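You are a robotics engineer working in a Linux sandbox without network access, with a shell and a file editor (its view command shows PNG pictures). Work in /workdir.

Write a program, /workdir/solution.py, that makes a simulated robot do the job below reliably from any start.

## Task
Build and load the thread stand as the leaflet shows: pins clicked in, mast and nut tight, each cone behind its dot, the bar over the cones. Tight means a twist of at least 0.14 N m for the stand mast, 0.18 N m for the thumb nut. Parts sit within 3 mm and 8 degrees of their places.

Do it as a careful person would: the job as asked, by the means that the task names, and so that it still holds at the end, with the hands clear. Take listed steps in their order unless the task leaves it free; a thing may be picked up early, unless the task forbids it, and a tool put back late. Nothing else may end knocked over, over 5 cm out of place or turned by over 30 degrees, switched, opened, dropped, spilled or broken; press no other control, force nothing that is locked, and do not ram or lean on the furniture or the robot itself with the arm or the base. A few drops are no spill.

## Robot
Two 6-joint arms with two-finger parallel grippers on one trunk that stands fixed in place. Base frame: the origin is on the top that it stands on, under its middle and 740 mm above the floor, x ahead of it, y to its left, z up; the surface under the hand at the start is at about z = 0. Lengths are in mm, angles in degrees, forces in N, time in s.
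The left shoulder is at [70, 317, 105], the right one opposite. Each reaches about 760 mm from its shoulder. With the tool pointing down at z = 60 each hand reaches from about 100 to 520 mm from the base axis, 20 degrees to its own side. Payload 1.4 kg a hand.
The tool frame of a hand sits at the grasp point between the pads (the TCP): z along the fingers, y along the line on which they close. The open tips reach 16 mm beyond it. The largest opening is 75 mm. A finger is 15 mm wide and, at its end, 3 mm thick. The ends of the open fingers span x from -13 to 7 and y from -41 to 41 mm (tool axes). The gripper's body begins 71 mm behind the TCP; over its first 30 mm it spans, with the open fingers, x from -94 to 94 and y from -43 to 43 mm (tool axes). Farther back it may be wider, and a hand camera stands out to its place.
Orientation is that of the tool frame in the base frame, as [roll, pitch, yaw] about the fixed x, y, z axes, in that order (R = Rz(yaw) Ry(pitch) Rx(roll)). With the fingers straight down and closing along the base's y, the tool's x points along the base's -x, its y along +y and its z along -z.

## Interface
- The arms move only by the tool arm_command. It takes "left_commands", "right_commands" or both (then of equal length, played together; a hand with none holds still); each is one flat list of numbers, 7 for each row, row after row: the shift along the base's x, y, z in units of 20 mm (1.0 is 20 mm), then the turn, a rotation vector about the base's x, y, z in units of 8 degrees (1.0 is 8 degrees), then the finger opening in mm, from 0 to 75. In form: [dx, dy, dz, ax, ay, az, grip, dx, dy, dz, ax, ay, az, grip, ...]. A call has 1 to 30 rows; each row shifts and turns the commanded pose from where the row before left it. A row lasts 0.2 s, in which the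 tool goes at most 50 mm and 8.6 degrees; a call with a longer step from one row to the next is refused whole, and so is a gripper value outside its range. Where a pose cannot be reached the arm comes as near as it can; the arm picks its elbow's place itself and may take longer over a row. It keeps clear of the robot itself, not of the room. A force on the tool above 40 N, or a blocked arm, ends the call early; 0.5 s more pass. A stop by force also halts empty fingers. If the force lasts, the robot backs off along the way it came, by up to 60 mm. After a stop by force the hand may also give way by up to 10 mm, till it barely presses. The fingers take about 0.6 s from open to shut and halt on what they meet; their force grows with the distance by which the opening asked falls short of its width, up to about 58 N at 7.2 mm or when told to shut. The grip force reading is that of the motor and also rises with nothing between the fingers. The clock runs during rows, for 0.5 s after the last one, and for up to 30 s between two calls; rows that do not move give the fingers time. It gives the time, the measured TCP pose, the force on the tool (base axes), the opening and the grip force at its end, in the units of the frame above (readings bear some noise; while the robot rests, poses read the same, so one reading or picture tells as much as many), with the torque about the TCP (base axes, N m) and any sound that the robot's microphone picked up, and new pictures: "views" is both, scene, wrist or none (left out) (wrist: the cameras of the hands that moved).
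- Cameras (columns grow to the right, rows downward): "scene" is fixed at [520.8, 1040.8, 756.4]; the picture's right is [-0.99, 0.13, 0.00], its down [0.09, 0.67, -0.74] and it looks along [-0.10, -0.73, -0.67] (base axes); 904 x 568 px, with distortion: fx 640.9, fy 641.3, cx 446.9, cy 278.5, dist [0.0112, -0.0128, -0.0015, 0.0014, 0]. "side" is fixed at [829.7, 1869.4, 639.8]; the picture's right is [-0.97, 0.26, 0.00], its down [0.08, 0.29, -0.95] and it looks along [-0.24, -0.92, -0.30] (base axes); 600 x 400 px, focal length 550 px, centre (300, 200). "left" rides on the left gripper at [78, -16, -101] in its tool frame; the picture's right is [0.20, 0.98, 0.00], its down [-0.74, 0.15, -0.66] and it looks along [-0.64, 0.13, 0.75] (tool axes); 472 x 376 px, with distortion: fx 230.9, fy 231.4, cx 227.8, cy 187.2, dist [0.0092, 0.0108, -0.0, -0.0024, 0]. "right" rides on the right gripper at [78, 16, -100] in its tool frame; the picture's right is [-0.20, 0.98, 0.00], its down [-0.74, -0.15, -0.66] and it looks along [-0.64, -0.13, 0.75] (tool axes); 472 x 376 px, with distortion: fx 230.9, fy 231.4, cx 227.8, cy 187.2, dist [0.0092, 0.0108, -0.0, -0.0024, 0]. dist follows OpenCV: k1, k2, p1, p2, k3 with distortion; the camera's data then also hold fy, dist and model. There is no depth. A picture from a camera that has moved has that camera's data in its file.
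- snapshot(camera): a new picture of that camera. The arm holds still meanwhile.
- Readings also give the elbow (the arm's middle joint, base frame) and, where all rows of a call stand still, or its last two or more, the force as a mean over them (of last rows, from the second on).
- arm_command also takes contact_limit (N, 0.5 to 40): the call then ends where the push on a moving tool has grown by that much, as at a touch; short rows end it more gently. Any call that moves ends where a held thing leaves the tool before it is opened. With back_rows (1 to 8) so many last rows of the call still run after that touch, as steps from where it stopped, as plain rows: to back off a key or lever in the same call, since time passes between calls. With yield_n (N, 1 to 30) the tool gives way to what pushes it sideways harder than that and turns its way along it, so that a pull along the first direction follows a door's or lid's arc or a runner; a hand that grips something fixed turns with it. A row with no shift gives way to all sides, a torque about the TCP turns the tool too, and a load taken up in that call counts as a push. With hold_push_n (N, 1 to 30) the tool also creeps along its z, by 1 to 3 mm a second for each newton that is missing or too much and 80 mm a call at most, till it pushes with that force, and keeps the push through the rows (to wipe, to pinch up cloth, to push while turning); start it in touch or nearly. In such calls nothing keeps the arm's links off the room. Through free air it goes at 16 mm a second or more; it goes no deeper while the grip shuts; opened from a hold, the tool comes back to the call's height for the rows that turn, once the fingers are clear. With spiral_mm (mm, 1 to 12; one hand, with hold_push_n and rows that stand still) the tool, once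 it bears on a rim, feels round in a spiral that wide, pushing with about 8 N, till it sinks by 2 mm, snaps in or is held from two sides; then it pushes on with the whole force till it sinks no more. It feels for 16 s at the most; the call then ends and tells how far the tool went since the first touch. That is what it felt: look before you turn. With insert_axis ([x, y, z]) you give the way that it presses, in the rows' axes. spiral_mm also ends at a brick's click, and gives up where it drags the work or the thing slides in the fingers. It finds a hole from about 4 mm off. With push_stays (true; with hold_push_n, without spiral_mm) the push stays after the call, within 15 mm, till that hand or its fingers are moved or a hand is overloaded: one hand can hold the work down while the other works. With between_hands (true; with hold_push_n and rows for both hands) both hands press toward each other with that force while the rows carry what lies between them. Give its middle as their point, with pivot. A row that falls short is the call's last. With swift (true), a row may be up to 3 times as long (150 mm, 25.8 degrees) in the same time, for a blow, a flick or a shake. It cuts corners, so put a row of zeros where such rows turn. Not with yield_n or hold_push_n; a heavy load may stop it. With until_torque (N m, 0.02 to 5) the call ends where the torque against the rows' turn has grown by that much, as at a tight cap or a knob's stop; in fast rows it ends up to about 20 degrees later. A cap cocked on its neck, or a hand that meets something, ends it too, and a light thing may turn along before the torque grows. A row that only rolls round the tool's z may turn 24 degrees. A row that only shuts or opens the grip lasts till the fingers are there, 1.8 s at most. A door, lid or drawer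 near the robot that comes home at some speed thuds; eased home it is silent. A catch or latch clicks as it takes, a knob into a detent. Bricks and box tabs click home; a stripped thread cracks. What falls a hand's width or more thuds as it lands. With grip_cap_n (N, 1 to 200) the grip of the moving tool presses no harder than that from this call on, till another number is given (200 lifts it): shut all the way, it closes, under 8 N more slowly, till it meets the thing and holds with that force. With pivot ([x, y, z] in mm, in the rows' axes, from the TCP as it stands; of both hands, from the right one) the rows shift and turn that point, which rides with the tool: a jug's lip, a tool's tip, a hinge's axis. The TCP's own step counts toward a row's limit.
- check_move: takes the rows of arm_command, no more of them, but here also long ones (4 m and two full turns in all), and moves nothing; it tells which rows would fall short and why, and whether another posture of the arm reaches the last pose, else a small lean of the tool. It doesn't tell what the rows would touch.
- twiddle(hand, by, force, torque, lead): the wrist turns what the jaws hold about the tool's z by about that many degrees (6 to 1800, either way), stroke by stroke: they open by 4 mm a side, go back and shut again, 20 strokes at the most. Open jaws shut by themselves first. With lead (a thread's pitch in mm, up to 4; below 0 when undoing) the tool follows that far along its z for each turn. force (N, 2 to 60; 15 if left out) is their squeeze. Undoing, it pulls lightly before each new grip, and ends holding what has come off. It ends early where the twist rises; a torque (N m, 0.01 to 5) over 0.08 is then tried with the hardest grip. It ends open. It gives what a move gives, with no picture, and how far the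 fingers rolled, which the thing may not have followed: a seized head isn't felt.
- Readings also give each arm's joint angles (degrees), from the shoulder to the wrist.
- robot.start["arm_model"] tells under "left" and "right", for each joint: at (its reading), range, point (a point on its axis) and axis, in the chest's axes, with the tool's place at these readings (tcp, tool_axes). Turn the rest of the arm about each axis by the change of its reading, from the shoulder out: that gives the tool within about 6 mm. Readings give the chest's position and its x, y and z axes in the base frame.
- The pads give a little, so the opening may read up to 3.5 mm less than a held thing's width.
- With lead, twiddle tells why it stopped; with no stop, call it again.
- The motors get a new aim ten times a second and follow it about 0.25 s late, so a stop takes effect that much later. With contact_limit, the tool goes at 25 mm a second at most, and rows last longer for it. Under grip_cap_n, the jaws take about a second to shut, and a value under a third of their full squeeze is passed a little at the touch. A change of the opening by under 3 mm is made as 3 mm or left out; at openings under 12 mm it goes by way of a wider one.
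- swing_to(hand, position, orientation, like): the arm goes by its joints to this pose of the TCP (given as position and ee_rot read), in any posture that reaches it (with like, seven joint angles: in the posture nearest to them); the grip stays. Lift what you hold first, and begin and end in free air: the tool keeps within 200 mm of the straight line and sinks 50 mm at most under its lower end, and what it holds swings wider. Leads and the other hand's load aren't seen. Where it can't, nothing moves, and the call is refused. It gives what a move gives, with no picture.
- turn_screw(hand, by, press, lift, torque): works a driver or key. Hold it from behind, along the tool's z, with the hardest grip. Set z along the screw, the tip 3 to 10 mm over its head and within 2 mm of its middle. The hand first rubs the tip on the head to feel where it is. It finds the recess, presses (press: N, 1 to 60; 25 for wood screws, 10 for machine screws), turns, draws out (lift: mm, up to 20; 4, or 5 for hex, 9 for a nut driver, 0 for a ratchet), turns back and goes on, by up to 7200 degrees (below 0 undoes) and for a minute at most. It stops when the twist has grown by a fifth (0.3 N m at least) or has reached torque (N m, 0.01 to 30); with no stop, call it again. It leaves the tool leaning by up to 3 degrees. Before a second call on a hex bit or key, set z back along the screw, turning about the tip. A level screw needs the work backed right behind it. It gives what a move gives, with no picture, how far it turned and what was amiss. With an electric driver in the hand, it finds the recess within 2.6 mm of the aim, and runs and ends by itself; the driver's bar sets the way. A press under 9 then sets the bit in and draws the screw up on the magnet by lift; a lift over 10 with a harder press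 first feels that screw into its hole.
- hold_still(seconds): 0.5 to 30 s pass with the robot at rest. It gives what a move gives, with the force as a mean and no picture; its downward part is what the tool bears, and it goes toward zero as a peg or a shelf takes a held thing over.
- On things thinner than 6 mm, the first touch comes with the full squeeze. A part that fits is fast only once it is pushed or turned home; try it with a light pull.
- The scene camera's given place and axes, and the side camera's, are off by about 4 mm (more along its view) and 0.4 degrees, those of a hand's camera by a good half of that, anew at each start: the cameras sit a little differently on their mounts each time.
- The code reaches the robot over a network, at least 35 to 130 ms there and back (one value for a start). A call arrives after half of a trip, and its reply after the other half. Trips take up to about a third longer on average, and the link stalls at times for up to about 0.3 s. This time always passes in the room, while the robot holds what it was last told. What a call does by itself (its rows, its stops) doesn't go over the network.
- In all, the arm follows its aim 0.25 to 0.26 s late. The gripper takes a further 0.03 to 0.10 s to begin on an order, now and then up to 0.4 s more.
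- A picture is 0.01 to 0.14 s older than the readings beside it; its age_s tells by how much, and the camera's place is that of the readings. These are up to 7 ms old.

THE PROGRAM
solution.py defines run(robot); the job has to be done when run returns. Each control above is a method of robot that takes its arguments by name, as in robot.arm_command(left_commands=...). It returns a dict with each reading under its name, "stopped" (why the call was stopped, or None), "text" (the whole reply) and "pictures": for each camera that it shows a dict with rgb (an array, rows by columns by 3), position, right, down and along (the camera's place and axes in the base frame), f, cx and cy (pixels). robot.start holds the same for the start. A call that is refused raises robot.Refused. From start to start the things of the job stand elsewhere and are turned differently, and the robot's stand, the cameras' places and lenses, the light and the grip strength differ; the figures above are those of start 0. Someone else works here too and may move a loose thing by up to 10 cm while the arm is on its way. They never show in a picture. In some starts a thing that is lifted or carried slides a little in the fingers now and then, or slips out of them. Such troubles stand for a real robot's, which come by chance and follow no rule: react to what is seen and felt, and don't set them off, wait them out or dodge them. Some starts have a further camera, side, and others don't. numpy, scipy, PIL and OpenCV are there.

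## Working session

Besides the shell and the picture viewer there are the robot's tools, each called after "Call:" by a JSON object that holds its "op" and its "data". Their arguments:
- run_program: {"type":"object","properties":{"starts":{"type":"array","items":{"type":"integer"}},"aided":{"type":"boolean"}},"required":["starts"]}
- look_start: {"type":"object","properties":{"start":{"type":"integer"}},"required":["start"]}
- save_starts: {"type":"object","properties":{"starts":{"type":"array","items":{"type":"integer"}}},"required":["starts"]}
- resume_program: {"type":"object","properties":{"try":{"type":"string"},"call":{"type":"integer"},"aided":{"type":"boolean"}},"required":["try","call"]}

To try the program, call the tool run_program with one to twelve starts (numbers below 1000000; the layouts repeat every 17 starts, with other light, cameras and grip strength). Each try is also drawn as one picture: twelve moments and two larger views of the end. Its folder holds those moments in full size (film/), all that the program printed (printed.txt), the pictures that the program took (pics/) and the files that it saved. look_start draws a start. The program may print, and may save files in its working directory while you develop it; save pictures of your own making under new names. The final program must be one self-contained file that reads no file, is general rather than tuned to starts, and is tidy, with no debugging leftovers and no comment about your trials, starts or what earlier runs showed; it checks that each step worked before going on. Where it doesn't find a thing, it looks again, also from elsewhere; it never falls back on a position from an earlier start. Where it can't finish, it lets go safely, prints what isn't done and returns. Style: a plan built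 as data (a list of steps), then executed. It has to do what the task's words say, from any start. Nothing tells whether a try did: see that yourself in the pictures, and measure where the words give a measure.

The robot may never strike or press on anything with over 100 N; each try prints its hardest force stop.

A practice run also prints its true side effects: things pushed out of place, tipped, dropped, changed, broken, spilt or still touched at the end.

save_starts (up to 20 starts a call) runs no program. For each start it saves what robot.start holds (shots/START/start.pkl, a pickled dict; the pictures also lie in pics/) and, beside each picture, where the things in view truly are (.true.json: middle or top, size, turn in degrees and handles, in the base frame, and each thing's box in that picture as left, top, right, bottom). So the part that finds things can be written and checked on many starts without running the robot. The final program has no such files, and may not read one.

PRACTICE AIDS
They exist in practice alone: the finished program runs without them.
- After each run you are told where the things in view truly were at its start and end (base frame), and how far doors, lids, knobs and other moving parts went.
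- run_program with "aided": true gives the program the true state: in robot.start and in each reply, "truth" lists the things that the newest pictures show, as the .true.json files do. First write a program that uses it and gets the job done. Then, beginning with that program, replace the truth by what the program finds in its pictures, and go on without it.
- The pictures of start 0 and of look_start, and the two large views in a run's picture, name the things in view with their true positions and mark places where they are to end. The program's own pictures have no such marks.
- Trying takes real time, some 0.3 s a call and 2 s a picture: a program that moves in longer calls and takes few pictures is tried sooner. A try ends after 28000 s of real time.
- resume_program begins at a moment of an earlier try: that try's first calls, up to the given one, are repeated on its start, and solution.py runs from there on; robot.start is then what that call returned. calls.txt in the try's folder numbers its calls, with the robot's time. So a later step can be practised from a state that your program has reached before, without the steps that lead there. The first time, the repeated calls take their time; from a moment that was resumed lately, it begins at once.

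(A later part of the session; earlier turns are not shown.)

```bash
cd /workdir && wc -l dev/src/*.py dev/*.py && cat runs/007_start1/notes.txt | cut -c1-200 | head -120
```

```text
    97 dev/src/00_head.py
   126 dev/src/10_kin.py
   175 dev/src/20_shapes.py
   190 dev/src/30_belief.py
   267 dev/src/40_vision.py
    99 dev/src/45_find.py
   179 dev/src/50_world.py
   269 dev/src/60_move.py
    82 dev/src/65_survey.py
   103 dev/src/70_grasp.py
    52 dev/src/80_hands.py
    73 dev/base.py
    11 dev/build.py
    14 dev/cam.py
     4 dev/ed.py
    49 dev/eng0.py
    24 dev/exp1.py
    21 dev/exp2.py
    21 dev/fake.py
    20 dev/kin0.py
    47 dev/log.py
    15 dev/mont.py
    16 dev/ortho.py
    18 dev/ov.py
    58 dev/platefit.py
    12 dev/plot.py
    25 dev/rp.py
    86 dev/shapefit.py
  1686 dev/sol.py
    20 dev/tw.py
    46 dev/vt.py
  3905 total
#42 t57 creep [0.12 0.12 0.12 0.12 0.12 0.12] [0.00 -0.08 -0.18 0.11 -0.02 0.01] [0.12 0.20 0.30 0.01 0.14 0.11]
#43 t58 creep [0.24 0.24 0.24 0.24 0.24 0.24] [0.03 -0.11 -0.23 0.08 -0.04 -0.05] [0.21 0.35 0.47 0.16 0.28 0.29]
#44 t59 creep [0.36 0.36 0.36 0.36 0.36 0.36] [0.02 -0.05 -0.32 0.13 -0.02 0.04] [0.34 0.41 0.68 0.23 0.38 0.32]
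#45 t60 creep [0.48 0.48 0.48 0.48 0.48 0.48] [0.07 -0.02 -0.25 0.27 -0.05 -0.01] [0.41 0.50 0.73 0.21 0.53 0.49]
#46 t61 creep [0.60 0.60 0.60 0.60 0.60 0.60] [0.42 -0.08 -0.64 0.19 0.41 0.41] [0.18 0.68 1.24 0.41 0.19 0.19]
#47 t62 creep [0.72 0.72 0.72 0.72 0.72 0.72] [0.52 -0.08 -0.57 0.27 0.49 0.60] [0.20 0.80 1.29 0.45 0.23 0.12]
#48 t62 creep [0.84 0.84 0.84 0.84 0.84 0.84] [0.62 0.41 -0.23 0.62 0.44 0.62] [0.22 0.43 1.07 0.22 0.40 0.22]
#49 t63 creep [0.96 0.96 0.96 0.96 0.96 0.96] [0.71 0.44 -0.17 0.67 0.58 0.70] [0.25 0.52 1.13 0.29 0.38 0.26]
#50 t64 creep [1.08 1.08 1.08 1.08 1.08 1.08] [0.71 0.44 -0.17 0.67 0.58 0.70] [0.37 0.64 1.25 0.41 0.50 0.38]
#51 t65 creep [1.20 1.20 1.20 1.20 1.20 1.20] [0.97 0.96 0.48 1.23 0.82 0.68] [0.23 0.24 0.72 -0.03 0.38 0.52]
#52 t66 creep [1.32 1.32 1.32 1.32 1.32 1.32] [0.97 0.96 0.48 1.23 0.82 0.68] [0.35 0.36 0.84 0.09 0.50 0.64]
#53 t66 creep [1.44 1.44 1.44 1.44 1.44 1.44] [1.04 0.94 0.46 1.22 0.75 0.75] [0.40 0.50 0.98 0.22 0.69 0.69]
#54 t67 creep [1.56 1.56 1.56 1.56 1.56 1.56] [1.30 1.31 0.86 1.60 1.16 1.09] [0.26 0.25 0.70 -0.04 0.40 0.47]
#55 t68 creep [1.68 1.68 1.68 1.68 1.68 1.68] [1.43 1.22 0.82 1.57 1.26 1.30] [0.25 0.46 0.86 0.11 0.42 0.38]
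#56 t69 creep [1.80 1.80 1.80 1.80 1.80 1.80] [1.59 1.30 0.94 1.63 1.32 1.46] [0.21 0.50 0.86 0.17 0.48 0.34]
#57 t70 creep [1.92 1.92 1.92 1.92 1.92 1.92] [1.59 1.30 0.94 1.63 1.32 1.46] [0.33 0.62 0.98 0.29 0.60 0.46]
#58 t71 creep [1.80 1.80 1.80 1.80 1.80 1.80] [1.58 1.43 1.10 1.75 1.30 1.45] [0.22 0.37 0.70 0.05 0.50 0.35]
#59 t72 creep [1.68 1.68 1.68 1.68 1.68 1.68] [1.58 1.45 1.15 1.79 1.30 1.45] [0.10 0.23 0.53 -0.11 0.38 0.23]
#60 t72 creep [1.56 1.56 1.56 1.56 1.56 1.56] [1.51 1.45 1.10 1.63 1.29 1.38] [0.05 0.11 0.46 -0.07 0.27 0.18]
#61 t73 creep [1.44 1.44 1.44 1.44 1.44 1.44] [1.42 1.46 1.14 1.66 1.29 1.39] [0.02 -0.02 0.30 -0.22 0.15 0.05]
#62 t74 creep [1.32 1.32 1.32 1.32 1.32 1.32] [1.30 1.57 1.44 1.75 1.23 1.45] [0.02 -0.25 -0.12 -0.43 0.09 -0.13]
#63 t75 creep [1.20 1.20 1.20 1.20 1.20 1.20] [1.29 1.69 1.61 1.89 1.22 1.45] [-0.09 -0.49 -0.41 -0.69 -0.02 -0.25]
#64 t76 creep [1.08 1.08 1.08 1.08 1.08 1.08] [1.34 1.54 1.15 1.48 1.21 1.40] [-0.26 -0.46 -0.07 -0.40 -0.13 -0.32]
#65 t77 creep [0.96 0.96 0.96 0.96 0.96 0.96] [1.25 1.55 0.96 1.38 1.17 1.32] [-0.29 -0.59 -0.00 -0.42 -0.21 -0.36]
#66 t77 creep [0.84 0.84 0.84 0.84 0.84 0.84] [1.15 1.57 0.99 1.37 1.13 1.23] [-0.31 -0.73 -0.15 -0.53 -0.29 -0.39]
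#67 t78 creep [0.72 0.72 0.72 0.72 0.72 0.72] [0.84 1.46 0.80 1.23 0.73 0.75] [-0.12 -0.74 -0.08 -0.51 -0.01 -0.03]
#68 t79 creep [0.60 0.60 0.60 0.60 0.60 0.60] [0.85 1.22 0.02 0.79 0.72 0.77] [-0.25 -0.62 0.58 -0.19 -0.12 -0.17]
#69 t80 creep [0.48 0.48 0.48 0.48 0.48 0.48] [0.80 1.19 -0.07 0.74 0.71 0.73] [-0.32 -0.71 0.55 -0.26 -0.23 -0.25]
#70 t81 creep [0.36 0.36 0.36 0.36 0.36 0.36] [0.79 1.20 -0.05 0.75 0.70 0.71] [-0.43 -0.84 0.41 -0.39 -0.34 -0.35]
#71 t82 creep [0.24 0.24 0.24 0.24 0.24 0.24] [0.80 1.21 -0.02 0.76 0.71 0.72] [-0.56 -0.97 0.26 -0.52 -0.47 -0.48]
#72 t82 creep [0.12 0.12 0.12 0.12 0.12 0.12] [0.35 1.17 0.06 0.73 0.16 0.57] [-0.23 -1.05 0.06 -0.61 -0.04 -0.45]
#73 t83 creep [0.00 0.00 -0.00 0.00 0.00 0.00] [0.32 1.03 -0.16 0.55 0.16 0.54] [-0.32 -1.03 0.16 -0.55 -0.16 -0.54]
#74 t84 creep [-0.12 -0.12 -0.12 -0.12 -0.12 -0.12] [0.08 0.63 -0.72 0.05 -0.02 0.04] [-0.20 -0.75 0.60 -0.17 -0.10 -0.16]
#75 t85 creep [-0.24 -0.24 -0.24 -0.24 -0.24 -0.24] [0.00 0.62 -0.76 0.02 -0.06 -0.04] [-0.24 -0.86 0.52 -0.26 -0.18 -0.20]
#76 t86 creep [-0.36 -0.36 -0.36 -0.36 -0.36 -0.36] [-0.05 0.62 -0.72 0.06 -0.08 -0.09] [-0.31 -0.98 0.36 -0.42 -0.28 -0.27]
#77 t86 creep [-0.48 -0.48 -0.48 -0.48 -0.48 -0.48] [-0.14 0.64 -0.66 0.09 -0.11 -0.16] [-0.34 -1.12 0.18 -0.57 -0.37 -0.32]
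#78 t88 creep [-0.60 -0.60 -0.60 -0.60 -0.60 -0.60] [-0.28 0.49 -0.66 0.03 -0.11 -0.21] [-0.32 -1.09 0.06 -0.63 -0.49 -0.39]
#79 t88 creep [-0.72 -0.72 -0.72 -0.72 -0.72 -0.72] [-0.41 0.42 -0.71 0.05 -0.26 -0.33] [-0.31 -1.14 -0.01 -0.77 -0.46 -0.39]
#80 t89 creep [-0.84 -0.84 -0.84 -0.84 -0.84 -0.84] [-0.56 0.16 -0.79 -0.09 -0.48 -0.66] [-0.28 -1.00 -0.05 -0.75 -0.36 -0.18]
#81 t90 creep [-0.96 -0.96 -0.96 -0.96 -0.96 -0.96] [-0.69 0.17 -0.79 -0.12 -0.57 -0.87] [-0.27 -1.13 -0.17 -0.84 -0.39 -0.09]
#82 t91 creep [-1.08 -1.08 -1.08 -1.08 -1.08 -1.08] [-0.79 0.12 -0.87 -0.16 -0.61 -0.96] [-0.29 -1.20 -0.21 -0.92 -0.47 -0.12]
#83 t92 creep [-1.20 -1.20 -1.20 -1.20 -1.20 -1.20] [-1.04 0.11 -0.89 -0.19 -1.09 -0.92] [-0.16 -1.31 -0.31 -1.01 -0.11 -0.28]
#84 t93 creep [-1.32 -1.32 -1.32 -1.32 -1.32 -1.32] [-1.09 0.14 -0.87 -0.20 -1.07 -0.88] [-0.23 -1.46 -0.45 -1.12 -0.25 -0.44]
#85 t93 creep [-1.44 -1.44 -1.44 -1.44 -1.44 -1.44] [-1.24 0.21 -0.73 -0.17 -1.40 -1.38] [-0.20 -1.65 -0.71 -1.27 -0.04 -0.06]
#86 t94 creep [-1.32 -1.32 -1.32 -1.32 -1.32 -1.32] [-1.21 0.08 -0.90 -0.30 -1.28 -1.36] [-0.11 -1.40 -0.42 -1.02 -0.04 0.04]
#87 t95 creep [-1.20 -1.20 -1.20 -1.20 -1.20 -1.20] [-1.17 -0.16 -1.23 -0.49 -1.36 -1.32] [-0.03 -1.04 0.03 -0.71 0.16 0.12]
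#88 t96 creep [-1.08 -1.08 -1.08 -1.08 -1.08 -1.08] [-1.09 -0.15 -1.23 -0.50 -1.22 -1.25] [0.01 -0.93 0.15 -0.58 0.14 0.17]
#89 t97 creep [-0.96 -0.96 -0.96 -0.96 -0.96 -0.96] [-1.08 -0.12 -1.16 -0.46 -1.22 -1.23] [0.12 -0.84 0.20 -0.50 0.26 0.27]
#90 t98 creep [-0.84 -0.84 -0.84 -0.84 -0.84 -0.84] [-0.91 -0.17 -1.47 -0.60 -1.20 -1.18] [0.07 -0.67 0.63 -0.24 0.36 0.34]
#91 t98 creep [-0.72 -0.72 -0.72 -0.72 -0.72 -0.72] [-0.97 -0.16 -1.42 -0.57 -1.24 -1.05] [0.25 -0.56 0.70 -0.15 0.52 0.33]
#92 t99 creep [-0.60 -0.60 -0.60 -0.60 -0.60 -0.60] [-0.89 -0.14 -1.39 -0.55 -1.17 -0.88] [0.29 -0.46 0.79 -0.05 0.57 0.28]
#93 t100 creep [-0.48 -0.48 -0.48 -0.48 -0.48 -0.48] [-0.65 -0.26 -1.63 -0.75 -0.78 -0.93] [0.17 -0.22 1.15 0.27 0.30 0.45]
#94 t101 creep [-0.36 -0.36 -0.36 -0.36 -0.36 -0.36] [-0.59 -0.07 -1.03 -0.23 -0.70 -0.51] [0.23 -0.29 0.67 -0.13 0.34 0.15]
#95 t102 creep [-0.24 -0.24 -0.24 -0.24 -0.24 -0.24] [-0.52 -0.06 -1.02 -0.22 -0.68 -0.45] [0.28 -0.18 0.78 -0.02 0.44 0.21]
#96 t102 creep [-0.12 -0.12 -0.12 -0.12 -0.12 -0.12] [-0.45 -0.16 -1.20 -0.40 -0.64 -0.39] [0.33 0.04 1.08 0.28 0.52 0.27]
#97 t103 creep [0.00 0.00 -0.00 0.00 0.00 0.00] [-0.34 -0.12 -1.04 -0.07 -0.65 -0.37] [0.34 0.12 1.04 0.07 0.65 0.37]
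#98 t104 creep [0.12 0.12 0.12 0.12 0.12 0.12] [-0.17 -0.04 -0.64 0.26 -0.52 -0.30] [0.29 0.16 0.76 -0.14 0.64 0.42]
#99 t105 creep [0.24 0.24 0.24 0.24 0.24 0.24] [-0.17 -0.05 -0.68 0.23 -0.52 -0.30] [0.41 0.29 0.92 0.01 0.76 0.54]
#100 t106 creep [0.36 0.36 0.36 0.36 0.36 0.36] [-0.03 -0.04 -0.66 0.26 -0.35 0.10] [0.39 0.40 1.02 0.10 0.71 0.26]
#101 t107 creep [0.48 0.48 0.48 0.48 0.48 0.48] [-0.03 -0.04 -0.66 0.26 -0.35 0.10] [0.51 0.52 1.14 0.22 0.83 0.38]
#102 t107 creep [0.60 0.60 0.60 0.60 0.60 0.60] [0.24 0.44 0.12 0.88 -0.05 0.17] [0.36 0.16 0.48 -0.28 0.65 0.43]
#103 t108 creep [0.72 0.72 0.72 0.72 0.72 0.72] [0.37 0.47 0.23 0.97 -0.04 0.20] [0.35 0.25 0.49 -0.25 0.76 0.52]
#104 t109 creep [0.84 0.84 0.84 0.84 0.84 0.84] [0.57 0.46 0.19 0.96 0.15 0.39] [0.27 0.38 0.65 -0.12 0.69 0.45]
#105 t110 creep [0.96 0.96 0.96 0.96 0.96 0.96] [0.70 0.48 0.14 1.23 0.51 0.61] [0.26 0.48 0.82 -0.27 0.45 0.35]
#106 t111 creep [1.08 1.08 1.08 1.08 1.08 1.08] [0.91 0.61 0.29 1.27 0.59 0.80] [0.17 0.47 0.79 -0.19 0.49 0.28]
#107 t112 creep [1.20 1.20 1.20 1.20 1.20 1.20] [0.90 0.59 0.27 1.26 0.58 0.79] [0.30 0.61 0.93 -0.06 0.62 0.41]
#108 t112 creep [1.32 1.32 1.32 1.32 1.32 1.32] [1.07 0.56 0.27 1.31 0.65 0.96] [0.25 0.76 1.05 0.01 0.67 0.36]
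#109 t113 creep [1.44 1.44 1.44 1.44 1.44 1.44] [1.29 0.72 0.17 1.41 1.12 1.45] [0.15 0.72 1.27 0.03 0.32 -0.01]
#110 t114 creep [1.56 1.56 1.56 1.56 1.56 1.56] [1.30 0.93 0.27 1.40 1.11 1.47] [0.26 0.63 1.29 0.16 0.45 0.09]
#111 t115 creep [1.68 1.68 1.68 1.68 1.68 1.68] [1.45 0.96 0.34 1.45 1.17 1.60] [0.23 0.72 1.34 0.23 0.51 0.08]
#112 t118 dither 0 [0.01 0.46 -0.96 0.10 0.18 0.07]
#113 t121 dither 0.30 [0.11 0.39 -0.83 0.02 -0.01 0.04]
#114 t124 dither 0.60 [0.08 0.20 -0.38 0.29 -0.09 -0.01]
#115 t128 dither 0.30 [0.06 0.38 -0.67 -0.11 0.06 -0.11]
#116 t131 dither 0 [0.13 0.52 0.11 0.50 0.02 0.25]
#117 t134 dither -0.30 [0.05 0.31 -0.44 0.31 -0.21 0.00]
#118 t137 dither -0.60 [0.08 0.76 0.38 0.74 -0.14 -0.04]
#119 t141 dither 0 [0.08 0.52 0.24 0.71 -0.09 0.02]
```

```bash
cd /workdir && cat dev/src/00_head.py dev/src/10_kin.py dev/src/20_shapes.py
```

```text
"""Build and load the thread stand as its leaflet shows.

One Kalman filter holds the places of all things and the errors of the arms and cameras; it is
updated by fitting the outlines of the things to every picture. The plan is a list of steps. Each
step picks a part, carries it on a collision-free path, homes in by sight, fits it and checks it.
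Lengths are in mm, angles in degrees (rotation vectors in radians), forces in N.
"""
import itertools
import re
from dataclasses import dataclass

import cv2
import numpy as np
from scipy.sparse.csgraph import dijkstra
from scipy.spatial.distance import cdist
from scipy.spatial.transform import Rotation

UP = np.array([0.0, 0.0, 1.0])
DEG = np.pi / 180


class Trouble(Exception):
    """A part of a step did not work out."""


# ---------------------------------------------------------------- rigid motions

def rot(vector):
    return cv2.Rodrigues(np.array(vector, float))[0]


def rotvec(R):
    return Rotation.from_matrix(R).as_rotvec()


def norm(v):
    return np.linalg.norm(v, axis=-1)


def unit(v):
    return v / (norm(v)[..., None] + 1e-12)


def pose(p=(0, 0, 0), R=None, yaw=0.0):
    T = np.eye(4)
    T[:3, :3] = rot(UP * yaw * DEG) if R is None else R
    T[:3, 3] = p
    return T


def inv(T):
    return pose(-T[:3, :3].T @ T[:3, 3], T[:3, :3].T)


def carry(T, points):
    return np.asarray(points, float) @ T[:3, :3].T + T[:3, 3]


def shifted(T, by):
    return pose(T[:3, 3] + by, T[:3, :3])


def turned(T, vector, about):
    R = rot(vector)
    return pose(about + R @ (T[:3, 3] - about), R @ T[:3, :3])


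def blend(A, B, t):
    turn = rot(t * rotvec(B[:3, :3] @ A[:3, :3].T))
    return pose(A[:3, 3] + t * (B[:3, 3] - A[:3, 3]), turn @ A[:3, :3])


def angle_between(A, B):
    return norm(rotvec(B[:3, :3] @ A[:3, :3].T)) / DEG


def bearing(v):
    return np.arctan2(v[1], v[0]) / DEG


def towards(heading):
    return np.array([np.cos(heading * DEG), np.sin(heading * DEG), 0.0])


def wrap(angle, period=360):
    return (angle + period / 2) % period - period / 2


def tilt_of(T):
    return np.arccos(np.clip(T[2, 2], -1, 1)) / DEG


def tool_pose(p, heading, pitch):
    """The fingers close along a level line and lean from straight down towards the heading."""
    return pose(p, rot(UP * heading * DEG) @ rot((0, -pitch * DEG, 0)) @ np.diag([-1.0, 1, -1]))


# ---------------------------------------------------------------- the robot's build

SIGN = {"left": 1.0, "right": -1.0}
JOINT_LOW = np.array([-148.0, -88, 14, -88, 2, -118])
JOINT_HIGH = np.array([173.0, 118, 175, 88, 178, 118])
UPPER_ARM, FOREARM, FOREARM_DROP, WRIST, HAND, HAND_OFFSET = 264.0, 245.0, 60.0, 74.0, 166.3, 44.0
OPEN, LINK_BALLS = 75.0, 14


def arm_base(side):
    return np.array([60.0, 300 * SIGN[side], 105.0])


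def forward(side, q):
    """Tool poses, and a point on and the direction of each joint's axis, for rows of angles."""
    s = SIGN[side]
    q = np.atleast_2d(q)[:, :, None] * DEG
    out = np.cos(q[:, 0]) * [1, 0, 0] - s * np.sin(q[:, 0]) * [0, 1, 0]
    across = np.cross(UP, out)

    def leaning(angle):
        return np.sin(angle) * out + np.cos(angle) * UP

    base = np.broadcast_to(arm_base(side), out.shape)
    shoulder = base + 20 * out
    elbow = shoulder + UPPER_ARM * leaning(q[:, 1])
    bend = q[:, 1] + q[:, 2]
    wrist = elbow + FOREARM * leaning(bend) - FOREARM_DROP * leaning(bend + np.pi / 2)
    link, side_axis = leaning(bend + q[:, 3]), leaning(bend + q[:, 3] + np.pi / 2)
    knuckle = wrist + WRIST * link
    z = np.sin(q[:, 4]) * link - s * np.cos(q[:, 4]) * across
    x = np.cos(q[:, 5]) * side_axis - s * np.sin(q[:, 5]) * np.cross(z, side_axis)
    T = np.zeros((len(q), 4, 4))
    T[:, :3] = np.stack([x, np.cross(z, x), z, knuckle + HAND * z + HAND_OFFSET * x], -1)
    T[:, 3, 3] = 1
    points = np.stack([base, shoulder, elbow, wrist, knuckle, knuckle], 1)
    axes = np.stack([-s * UP + 0 * out, across, across, across, -s * side_axis, -s * z], 1)
    return T, points, axes


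def inverse(side, T):
    """Joint angles for tool poses, elbow up; NaN where the arm is too short."""
    s = SIGN[side]
    T = np.reshape(T, (-1, 4, 4))
    x, z = T[:, :3, 0], T[:, :3, 2]
    knuckle = T[:, :3, 3] - HAND_OFFSET * x - HAND * z - arm_base(side)
    out = unit(knuckle * [1, 1, 0])
    across = np.cross(UP, out)
    sideways = (z * across).sum(1)
    link = unit(z - sideways[:, None] * across)
    wrist = knuckle - WRIST * link
    r, h = (wrist * out).sum(1) - 20, wrist[:, 2]
    lower = np.hypot(FOREARM, FOREARM_DROP)
    c = (r * r + h * h - UPPER_ARM ** 2 - lower ** 2) / (2 * UPPER_ARM * lower)
    bend = np.arccos(np.where(np.abs(c) <= 1, c, np.nan))
    q2 = np.arctan2(r, h) - np.arctan2(lower * np.sin(bend), UPPER_ARM + lower * c)
    q3 = bend + np.arctan2(FOREARM_DROP, FOREARM)
    q4 = wrap(np.arctan2((link * out).sum(1), link[:, 2]) - q2 - q3, 2 * np.pi)
    side_axis = np.cross(across, link)
    q6 = -s * np.arctan2((x * np.cross(z, side_axis)).sum(1), (x * side_axis).sum(1))
    q1 = -s * np.arctan2(out[:, 1], out[:, 0])
    return np.stack([q1, q2, q3, q4, np.arccos(np.clip(-s * sideways, -1, 1)), q6], 1) / DEG


def joint_margin(q):
    return np.nan_to_num(np.minimum(q - JOINT_LOW, JOINT_HIGH - q).min(-1), nan=-99.0)


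def ball_chain(a, b, radius, count):
    return [(*p, radius) for p in np.linspace(a, b, count)]


def hand_balls(side, gap):
    """Balls (x, y, z, radius) that fill the hand, in its tool frame."""
    balls = []
    for z, far, thick in ((15, -8, 4), (9, -13, 4), (2, -19, 5), (-6, -26, 6.5), (-15, -34, 9),
                          (-27, -45, 14), (-41, -58, 20), (-58, -80, 25)):
        r = thick / 2
        for y in (-gap / 2 - r, gap / 2 + r):
            balls += ball_chain((5 - r, y, z), (far + r, y, z), r, 2 + int((5 - far) / (thick + 7)))
    for y in (-34, -11, 11, 34):
        balls += ball_chain((-10, y, -84), (-78, y, -84), 16, 4)
    balls += ball_chain((-44, 0, -112), (-44, 0, -170), 34, 3)
    balls += ball_chain((0, 4, -140), (66, 14, -116), 10, 5) + [(86, 17, -109, 20)]
    return np.array(balls) * [1, -SIGN[side], 1, 1]


def link_balls(points, axes, side):
    """Balls that fill wrist, forearm, elbow and upper arm, for rows of postures."""
    _, shoulder, elbow, wrist, knuckle, _ = np.moveaxis(points, 1, 0)
    balls = [(knuckle - 52 * -SIGN[side] * axes[:, 4], 40), (knuckle, 36), (wrist, 42)]
    crest = elbow + FOREARM_DROP * unit(np.cross(wrist - elbow, axes[:, 2]))
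    balls += [(wrist + t * (crest - wrist), 36) for t in (0.2, 0.4, 0.6, 0.8)]
    balls += [(crest, 48), (elbow, 56)]
    balls += [(elbow + t * (shoulder - elbow), 42) for t in (0.2, 0.4, 0.6, 0.8, 1)]
    return np.stack([np.c_[c, np.full(len(c), r)] for c, r in balls], 1)


def foot_balls(side):
    x, y, _ = arm_base(side)
    return np.array(ball_chain((x, y, 15), (x, y, 60), 44, 2))


POLE_BALLS = np.array(ball_chain((0, 0, 15), (0, 0, 60), 52, 2)
                      + ball_chain((0, 0, 100), (-165, 0, 620), 32, 13))

# Edges of a finger that the hand's camera sees against the background, from end to end, with the
# finger to their right; y counts outward from its pad.
FINGER_EDGES = (((-16.0, 0.2, 5), (-45.9, 2.1, -28)), ((5.0, 7.0, -7), (5.1, 3.5, 13)),
                ((5.2, 22.1, -46), (5.2, 10.0, -17)))


def hand_outlines(side, gap):
    """Corner points of the convex pieces of the hand that block its own camera's view."""
    pieces = [[(x, y, z) for x, z in ((-45, -72), (-8, -72), (0, -112)) for y in (-47, 47)],
              [(4, y - gap / 2, z) for y in (-25, 36) for z in (-60, -68)]
              + [(-45, y - gap / 2, -68) for y in (-25, 36)]]
    for finger in (-1, 1):
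        tip = [(5, 0, 18), (5, 3, 18), (-5, 0, 18), (-5, 3, 18)]
        waist = [(5, 0, -11), (5, 7.5, -11), (-30, 1, -11), (-30, 7.5, -11)]
        root = [(5, 3, -65), (5, 25, -52), (5, 25, -65), (-75, 4, -60), (-58, 25, -60)]
        for piece in (tip + waist, waist + root):
            pieces.append([(x, finger * (gap / 2 + y), z) for x, y, z in piece])
    return [np.array(piece, float) * [1, -SIGN[side], 1] for piece in pieces]


# ---------------------------------------------------------------- the shapes of the things

# Weights of red, green and blue by which a thing of that tone stands out from what lies round it.
CONTRAST = {None: (0, 0, 0), "white": (0.35, 0.15, 0.5), "dark": (-0.6, -0.4, 0),
            "mint": (-1, 0.5, 0.5), "red": (0.8, -0.8, 0), "green": (-0.5, 1, -0.5),
            "blue": (-0.7, 0, 0.7), "yellow": (0.3, 0.4, -0.7), "pink": (0.5, -1, 0.5)}
THREAD_COLOURS = ("yellow", "green", "red", "blue")


class Shape:
    """Upright round bodies (x, y, [(radius, z), ...], tone), rims on level faces
    (x, y, z, radius, tone inside) and slabs (half x, half y, low z, high z, tone)."""

    def __init__(self, bodies=(), rims=(), slabs=()):
        self.bodies, self.rims, self.slabs = bodies, rims, slabs
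        self.drums = np.array([(x, y, z0, z1, r0, r1) for x, y, profile, _ in bodies
                               for (r0, z0), (r1, z1) in zip(profile, profile[1:]) if z1 > z0],
                              float).reshape(-1, 6)
        self.height = max([*self.drums[:, 3], *(slab[3] for slab in slabs)])
        self.radius = max([*(norm(self.drums[:, :2]) + self.drums[:, 4:].max(1)),
                           *(np.hypot(*slab[:2]) for slab in slabs)])
        ring = np.array([towards(a) for a in range(0, 360, 30)])
        self.hulls = [np.vstack([(x, y, z0) + r0 * ring, (x, y, z1) + r1 * ring])
                      for x, y, z0, z1, r0, r1 in self.drums]
        self.hulls += [np.array(list(itertools.product((-hx, hx), (-hy, hy), (low, high))))
                       for hx, hy, low, high, _ in slabs]

    def outline(self, eye, step):
        """Rows of (point, tangent, outward direction, contrast, is-contour) as seen from eye."""
        rows = []

        def add(points, tangent, outward, tone, contour):
            rows.append(np.hstack([np.broadcast_to(a, (len(points), np.shape(a)[-1])) for a in
                                   (points, tangent, outward, CONTRAST[tone], [contour])]))

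        def circle(x, y, z, r):
            count = max(12, int(2 * np.pi * r / step))
            a = np.arange(count) * 2 * np.pi / count
            radial = np.c_[np.cos(a), np.sin(a), 0 * a]
            return (x, y, z) + r * radial, np.cross(UP, radial), radial

        def line(a, b):
            count = max(1, int(norm(b - a) / step))
            return a + (np.arange(count)[:, None] + 0.5) / count * (b - a), unit(b - a)

        for x, y, profile, tone in self.bodies:
            corners = np.array([(0, profile[0][1]), *profile, (0, profile[-1][1])], float)
            faces = unit(np.diff(corners, axis=0)[:, ::-1] * [1, -1])
            for (r, z), below, above in zip(profile, faces, faces[1:]):
                if below[0] * above[1] - below[1] * above[0] <= 0:
                    continue
                points, tangent, radial = circle(x, y, z, r)
                front = [((eye - points) * (f[0] * radial + f[1] * UP)).sum(1) > 0
                         for f in (below, above)]
                middle = unit(below + above)
                k = front[0] != front[1]
                add(points[k], tangent[k], middle[0] * radial[k] + middle[1] * UP, tone, 1)
                if tone is None and below @ above < 0.5:
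                    k = front[0] & front[1]
                    add(points[k], tangent[k], radial[k], None, 0)
            for (r0, z0), (r1, z1) in zip(profile, profile[1:]):
                away = eye - (x, y, 0)
                ratio = (r0 + (r1 - r0) * (eye[2] - z0) / max(z1 - z0, 1e-6)) / norm(away[:2])
                if z1 - z0 < 1 or abs(ratio) >= 1:
                    continue
                for sense in (-1, 1):
                    radial = towards(bearing(away) + sense * np.arccos(ratio) / DEG)
                    add(*line((x, y, z0) + r0 * radial, (x, y, z1) + r1 * radial), radial, tone, 1)
        for x, y, z, r, tone in self.rims:
            if eye[2] > z:
                add(*circle(x, y, z, r), tone, 0)
        for hx, hy, low, high, tone in self.slabs:
            for out, reach, half in (((1, 0, 0), hx, hy), ((-1, 0, 0), hx, hy),
                                     ((0, 1, 0), hy, hx), ((0, -1, 0), hy, hx)):
                out = np.array(out, float)
                z = low if eye @ out > reach else high
                middle, along = reach * out + z * UP, (half - 3) * np.cross(UP, out)
                add(*line(middle - along, middle + along), out + (UP if z == high else -UP), tone, 1)
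        return np.vstack(rows)

    def blocks(self, start, end):
        """Which of the straight lines from start to end run through the shape."""
        way = end - start
        way = np.where(np.abs(way) < 1e-9, 1e-9, way)
        hit = np.zeros(len(start), bool)
        for hx, hy, low, high, _ in self.slabs:
            a = ([0.3 - hx, 0.3 - hy, low + 0.3] - start) / way
            b = ([hx - 0.3, hy - 0.3, high - 0.3] - start) / way
            hit |= np.minimum(a, b).max(1).clip(0) < np.maximum(a, b).min(1).clip(None, 1)
        x, y, z0, z1, r0, r1 = self.drums.T[:, :, None]
        a, b = (z0 + 0.05 - start[:, 2]) / way[:, 2], (z1 - 0.05 - start[:, 2]) / way[:, 2]
        first, last = np.minimum(a, b).clip(0), np.maximum(a, b).clip(None, 1)
        slope = (r1 - r0) / (z1 - z0)
        px, py = start[:, 0] - x, start[:, 1] - y
        r, dr = r0 - 0.3 + slope * (start[:, 2] - z0), slope * way[:, 2]
        square = way[:, 0] ** 2 + way[:, 1] ** 2 - dr ** 2
        linear = px * way[:, 0] + py * way[:, 1] - r * dr
        nearest = np.clip(-linear / np.maximum(square, 1e-9), first, last)
        inside = np.min([(square * t + 2 * linear) * t for t in (first, nearest, last)], 0)
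        return hit | ((first < last) & (inside + px ** 2 + py ** 2 - r ** 2 < 0)).any(0)

    def distance(self, points):
        """How far points lie from the shape; below zero inside it."""
        gaps = [np.stack([np.abs(points[:, 0]) - hx, np.abs(points[:, 1]) - hy,
                          np.maximum(low - points[:, 2], points[:, 2] - high)])
                for hx, hy, low, high, _ in self.slabs]
        for x, y, z0, z1, r0, r1 in self.drums:
            r = r0 + (r1 - r0) * np.clip((points[:, 2] - z0) / (z1 - z0), 0, 1)
            gaps.append(np.stack([np.hypot(points[:, 0] - x, points[:, 1] - y) - r,
                                  np.maximum(z0 - points[:, 2], points[:, 2] - z1)]))
        return np.min([np.sqrt((g.clip(0) ** 2).sum(0)) + g.max(0).clip(None, 0) for g in gaps], 0)

    def balls(self):
        """Balls (x, y, z, radius) along the shape's surface."""
        balls = []
        for x, y, z0, z1, r0, r1 in self.drums:
            size = min(r0, r1, 8, (z1 - z0) / 2)
            for t in np.linspace(0, 1, 1 + int((z1 - z0) / 12)):
                ring = r0 + t * (r1 - r0) - size
                centre = (x, y, z0 + size + t * (z1 - z0 - 2 * size))
                balls += [(*centre + ring * towards(a), size)
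                          for a in range(0, 360, 45 if ring > 5 else 120 if ring > 1 else 360)]
        for hx, hy, low, high, _ in self.slabs:
            r = (high - low) / 2
            for x in (r - hx, hx - r):
                balls += ball_chain((x, r - hy, low + r), (x, hy - r, low + r), r, int(hy / 7))
        return np.array(balls)


def rod(radius, low, high, tone=None, at=(0, 0)):
    return (*at, [(radius, low), (radius, high)], tone)


# The plate's x runs from the dots to the sockets, its y along their row.
ROW_X, DOT_X, RING_X, PLATE_TOP, BOSS_TOP, STUD_TOP = 18.0, -43.8, -36.5, 15.8, 29.7, 42.0
STATIONS = (135.1, 58.0, -58.0, -135.1)
RACK_MAST, RACK_PINS, RACK_FLOOR, RACK_TOP = -100.3, (-44.2, 3.8, 51.8, 99.8), 10.0, 25.8
PIN_LENGTH, MAST_SHOULDER, MAST_LENGTH = 82.0, 165.0, 185.0


def plate_shape(dots=(None,) * 4):
    return Shape(
        [rod(13, PLATE_TOP, BOSS_TOP - 0.2, at=(ROW_X, y)) for y in STATIONS]
        + [rod(11.5, PLATE_TOP, BOSS_TOP, at=(ROW_X, 0)), rod(3, BOSS_TOP, STUD_TOP, at=(ROW_X, 0)),
           rod(22.3, PLATE_TOP, 23, at=(RING_X, 0))],
        [(ROW_X, y, BOSS_TOP - 0.2, 6.2, "dark") for y in STATIONS]
        + [(DOT_X, y, PLATE_TOP, 8.8, tone) for y, tone in zip(STATIONS, dots)],
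        [(62, 174.6, 3.6, PLATE_TOP - 1.4, "mint")])


def cone_shape(colour):
    return Shape([(0, 0, [(27.8, 6), (20.4, 100)], colour), rod(13.5, 100, 108, "white")],
                 [(0, 0, 108, 10.3, "dark")])


SHAPES = {
    "plate": plate_shape(),
    "rack": Shape([rod(12.4, RACK_FLOOR, RACK_TOP, at=(0, y)) for y in (RACK_MAST, *RACK_PINS)],
                  [(0, y, RACK_TOP, 7.6, "dark") for y in RACK_PINS]
                  + [(0, RACK_MAST, RACK_TOP, 9.8, "dark")], [(24.3, 124.7, 0, 9.5, None)]),
    "easel": Shape(slabs=[(60, 208, 0, 115, None)]),
    "leaflet": Shape(slabs=[(150, 208, -3, 0, "white")]),
    "mast": Shape([rod(8, 0, MAST_SHOULDER), rod(12, 120.8, 146.8, "dark"),
                   rod(2.7, MAST_SHOULDER, MAST_LENGTH)]),
    "pin": Shape([(0, 0, [(6, 0), (6, 76), (3.5, PIN_LENGTH)], None)]),
    "holder": Shape([(0, 0, [(27.9, 0), (27.9, 4), (17.5, 4), (14.8, 35.8), (12.2, 40)], "white")],
                    [(0, 0, 40, 6.1, "dark")]),
    "bar": Shape(rims=[(0, 0, 10, 3.5, "dark")] + [(0, y, 10, 4.7, "dark") for y in STATIONS],
                 slabs=[(11, 150, 0, 10, "white")]),
    "nut": Shape([rod(14.5, 3, 18, "dark")], [(0, 0, 18, 3.5, "dark")]),
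    "cushion": Shape([rod(19, 0, 21, "white"),
                      (0, 0, [(18.6, 21), (17.2, 24), (14, 28), (8.6, 31.5), (2, 33)], "pink")]),
}
```

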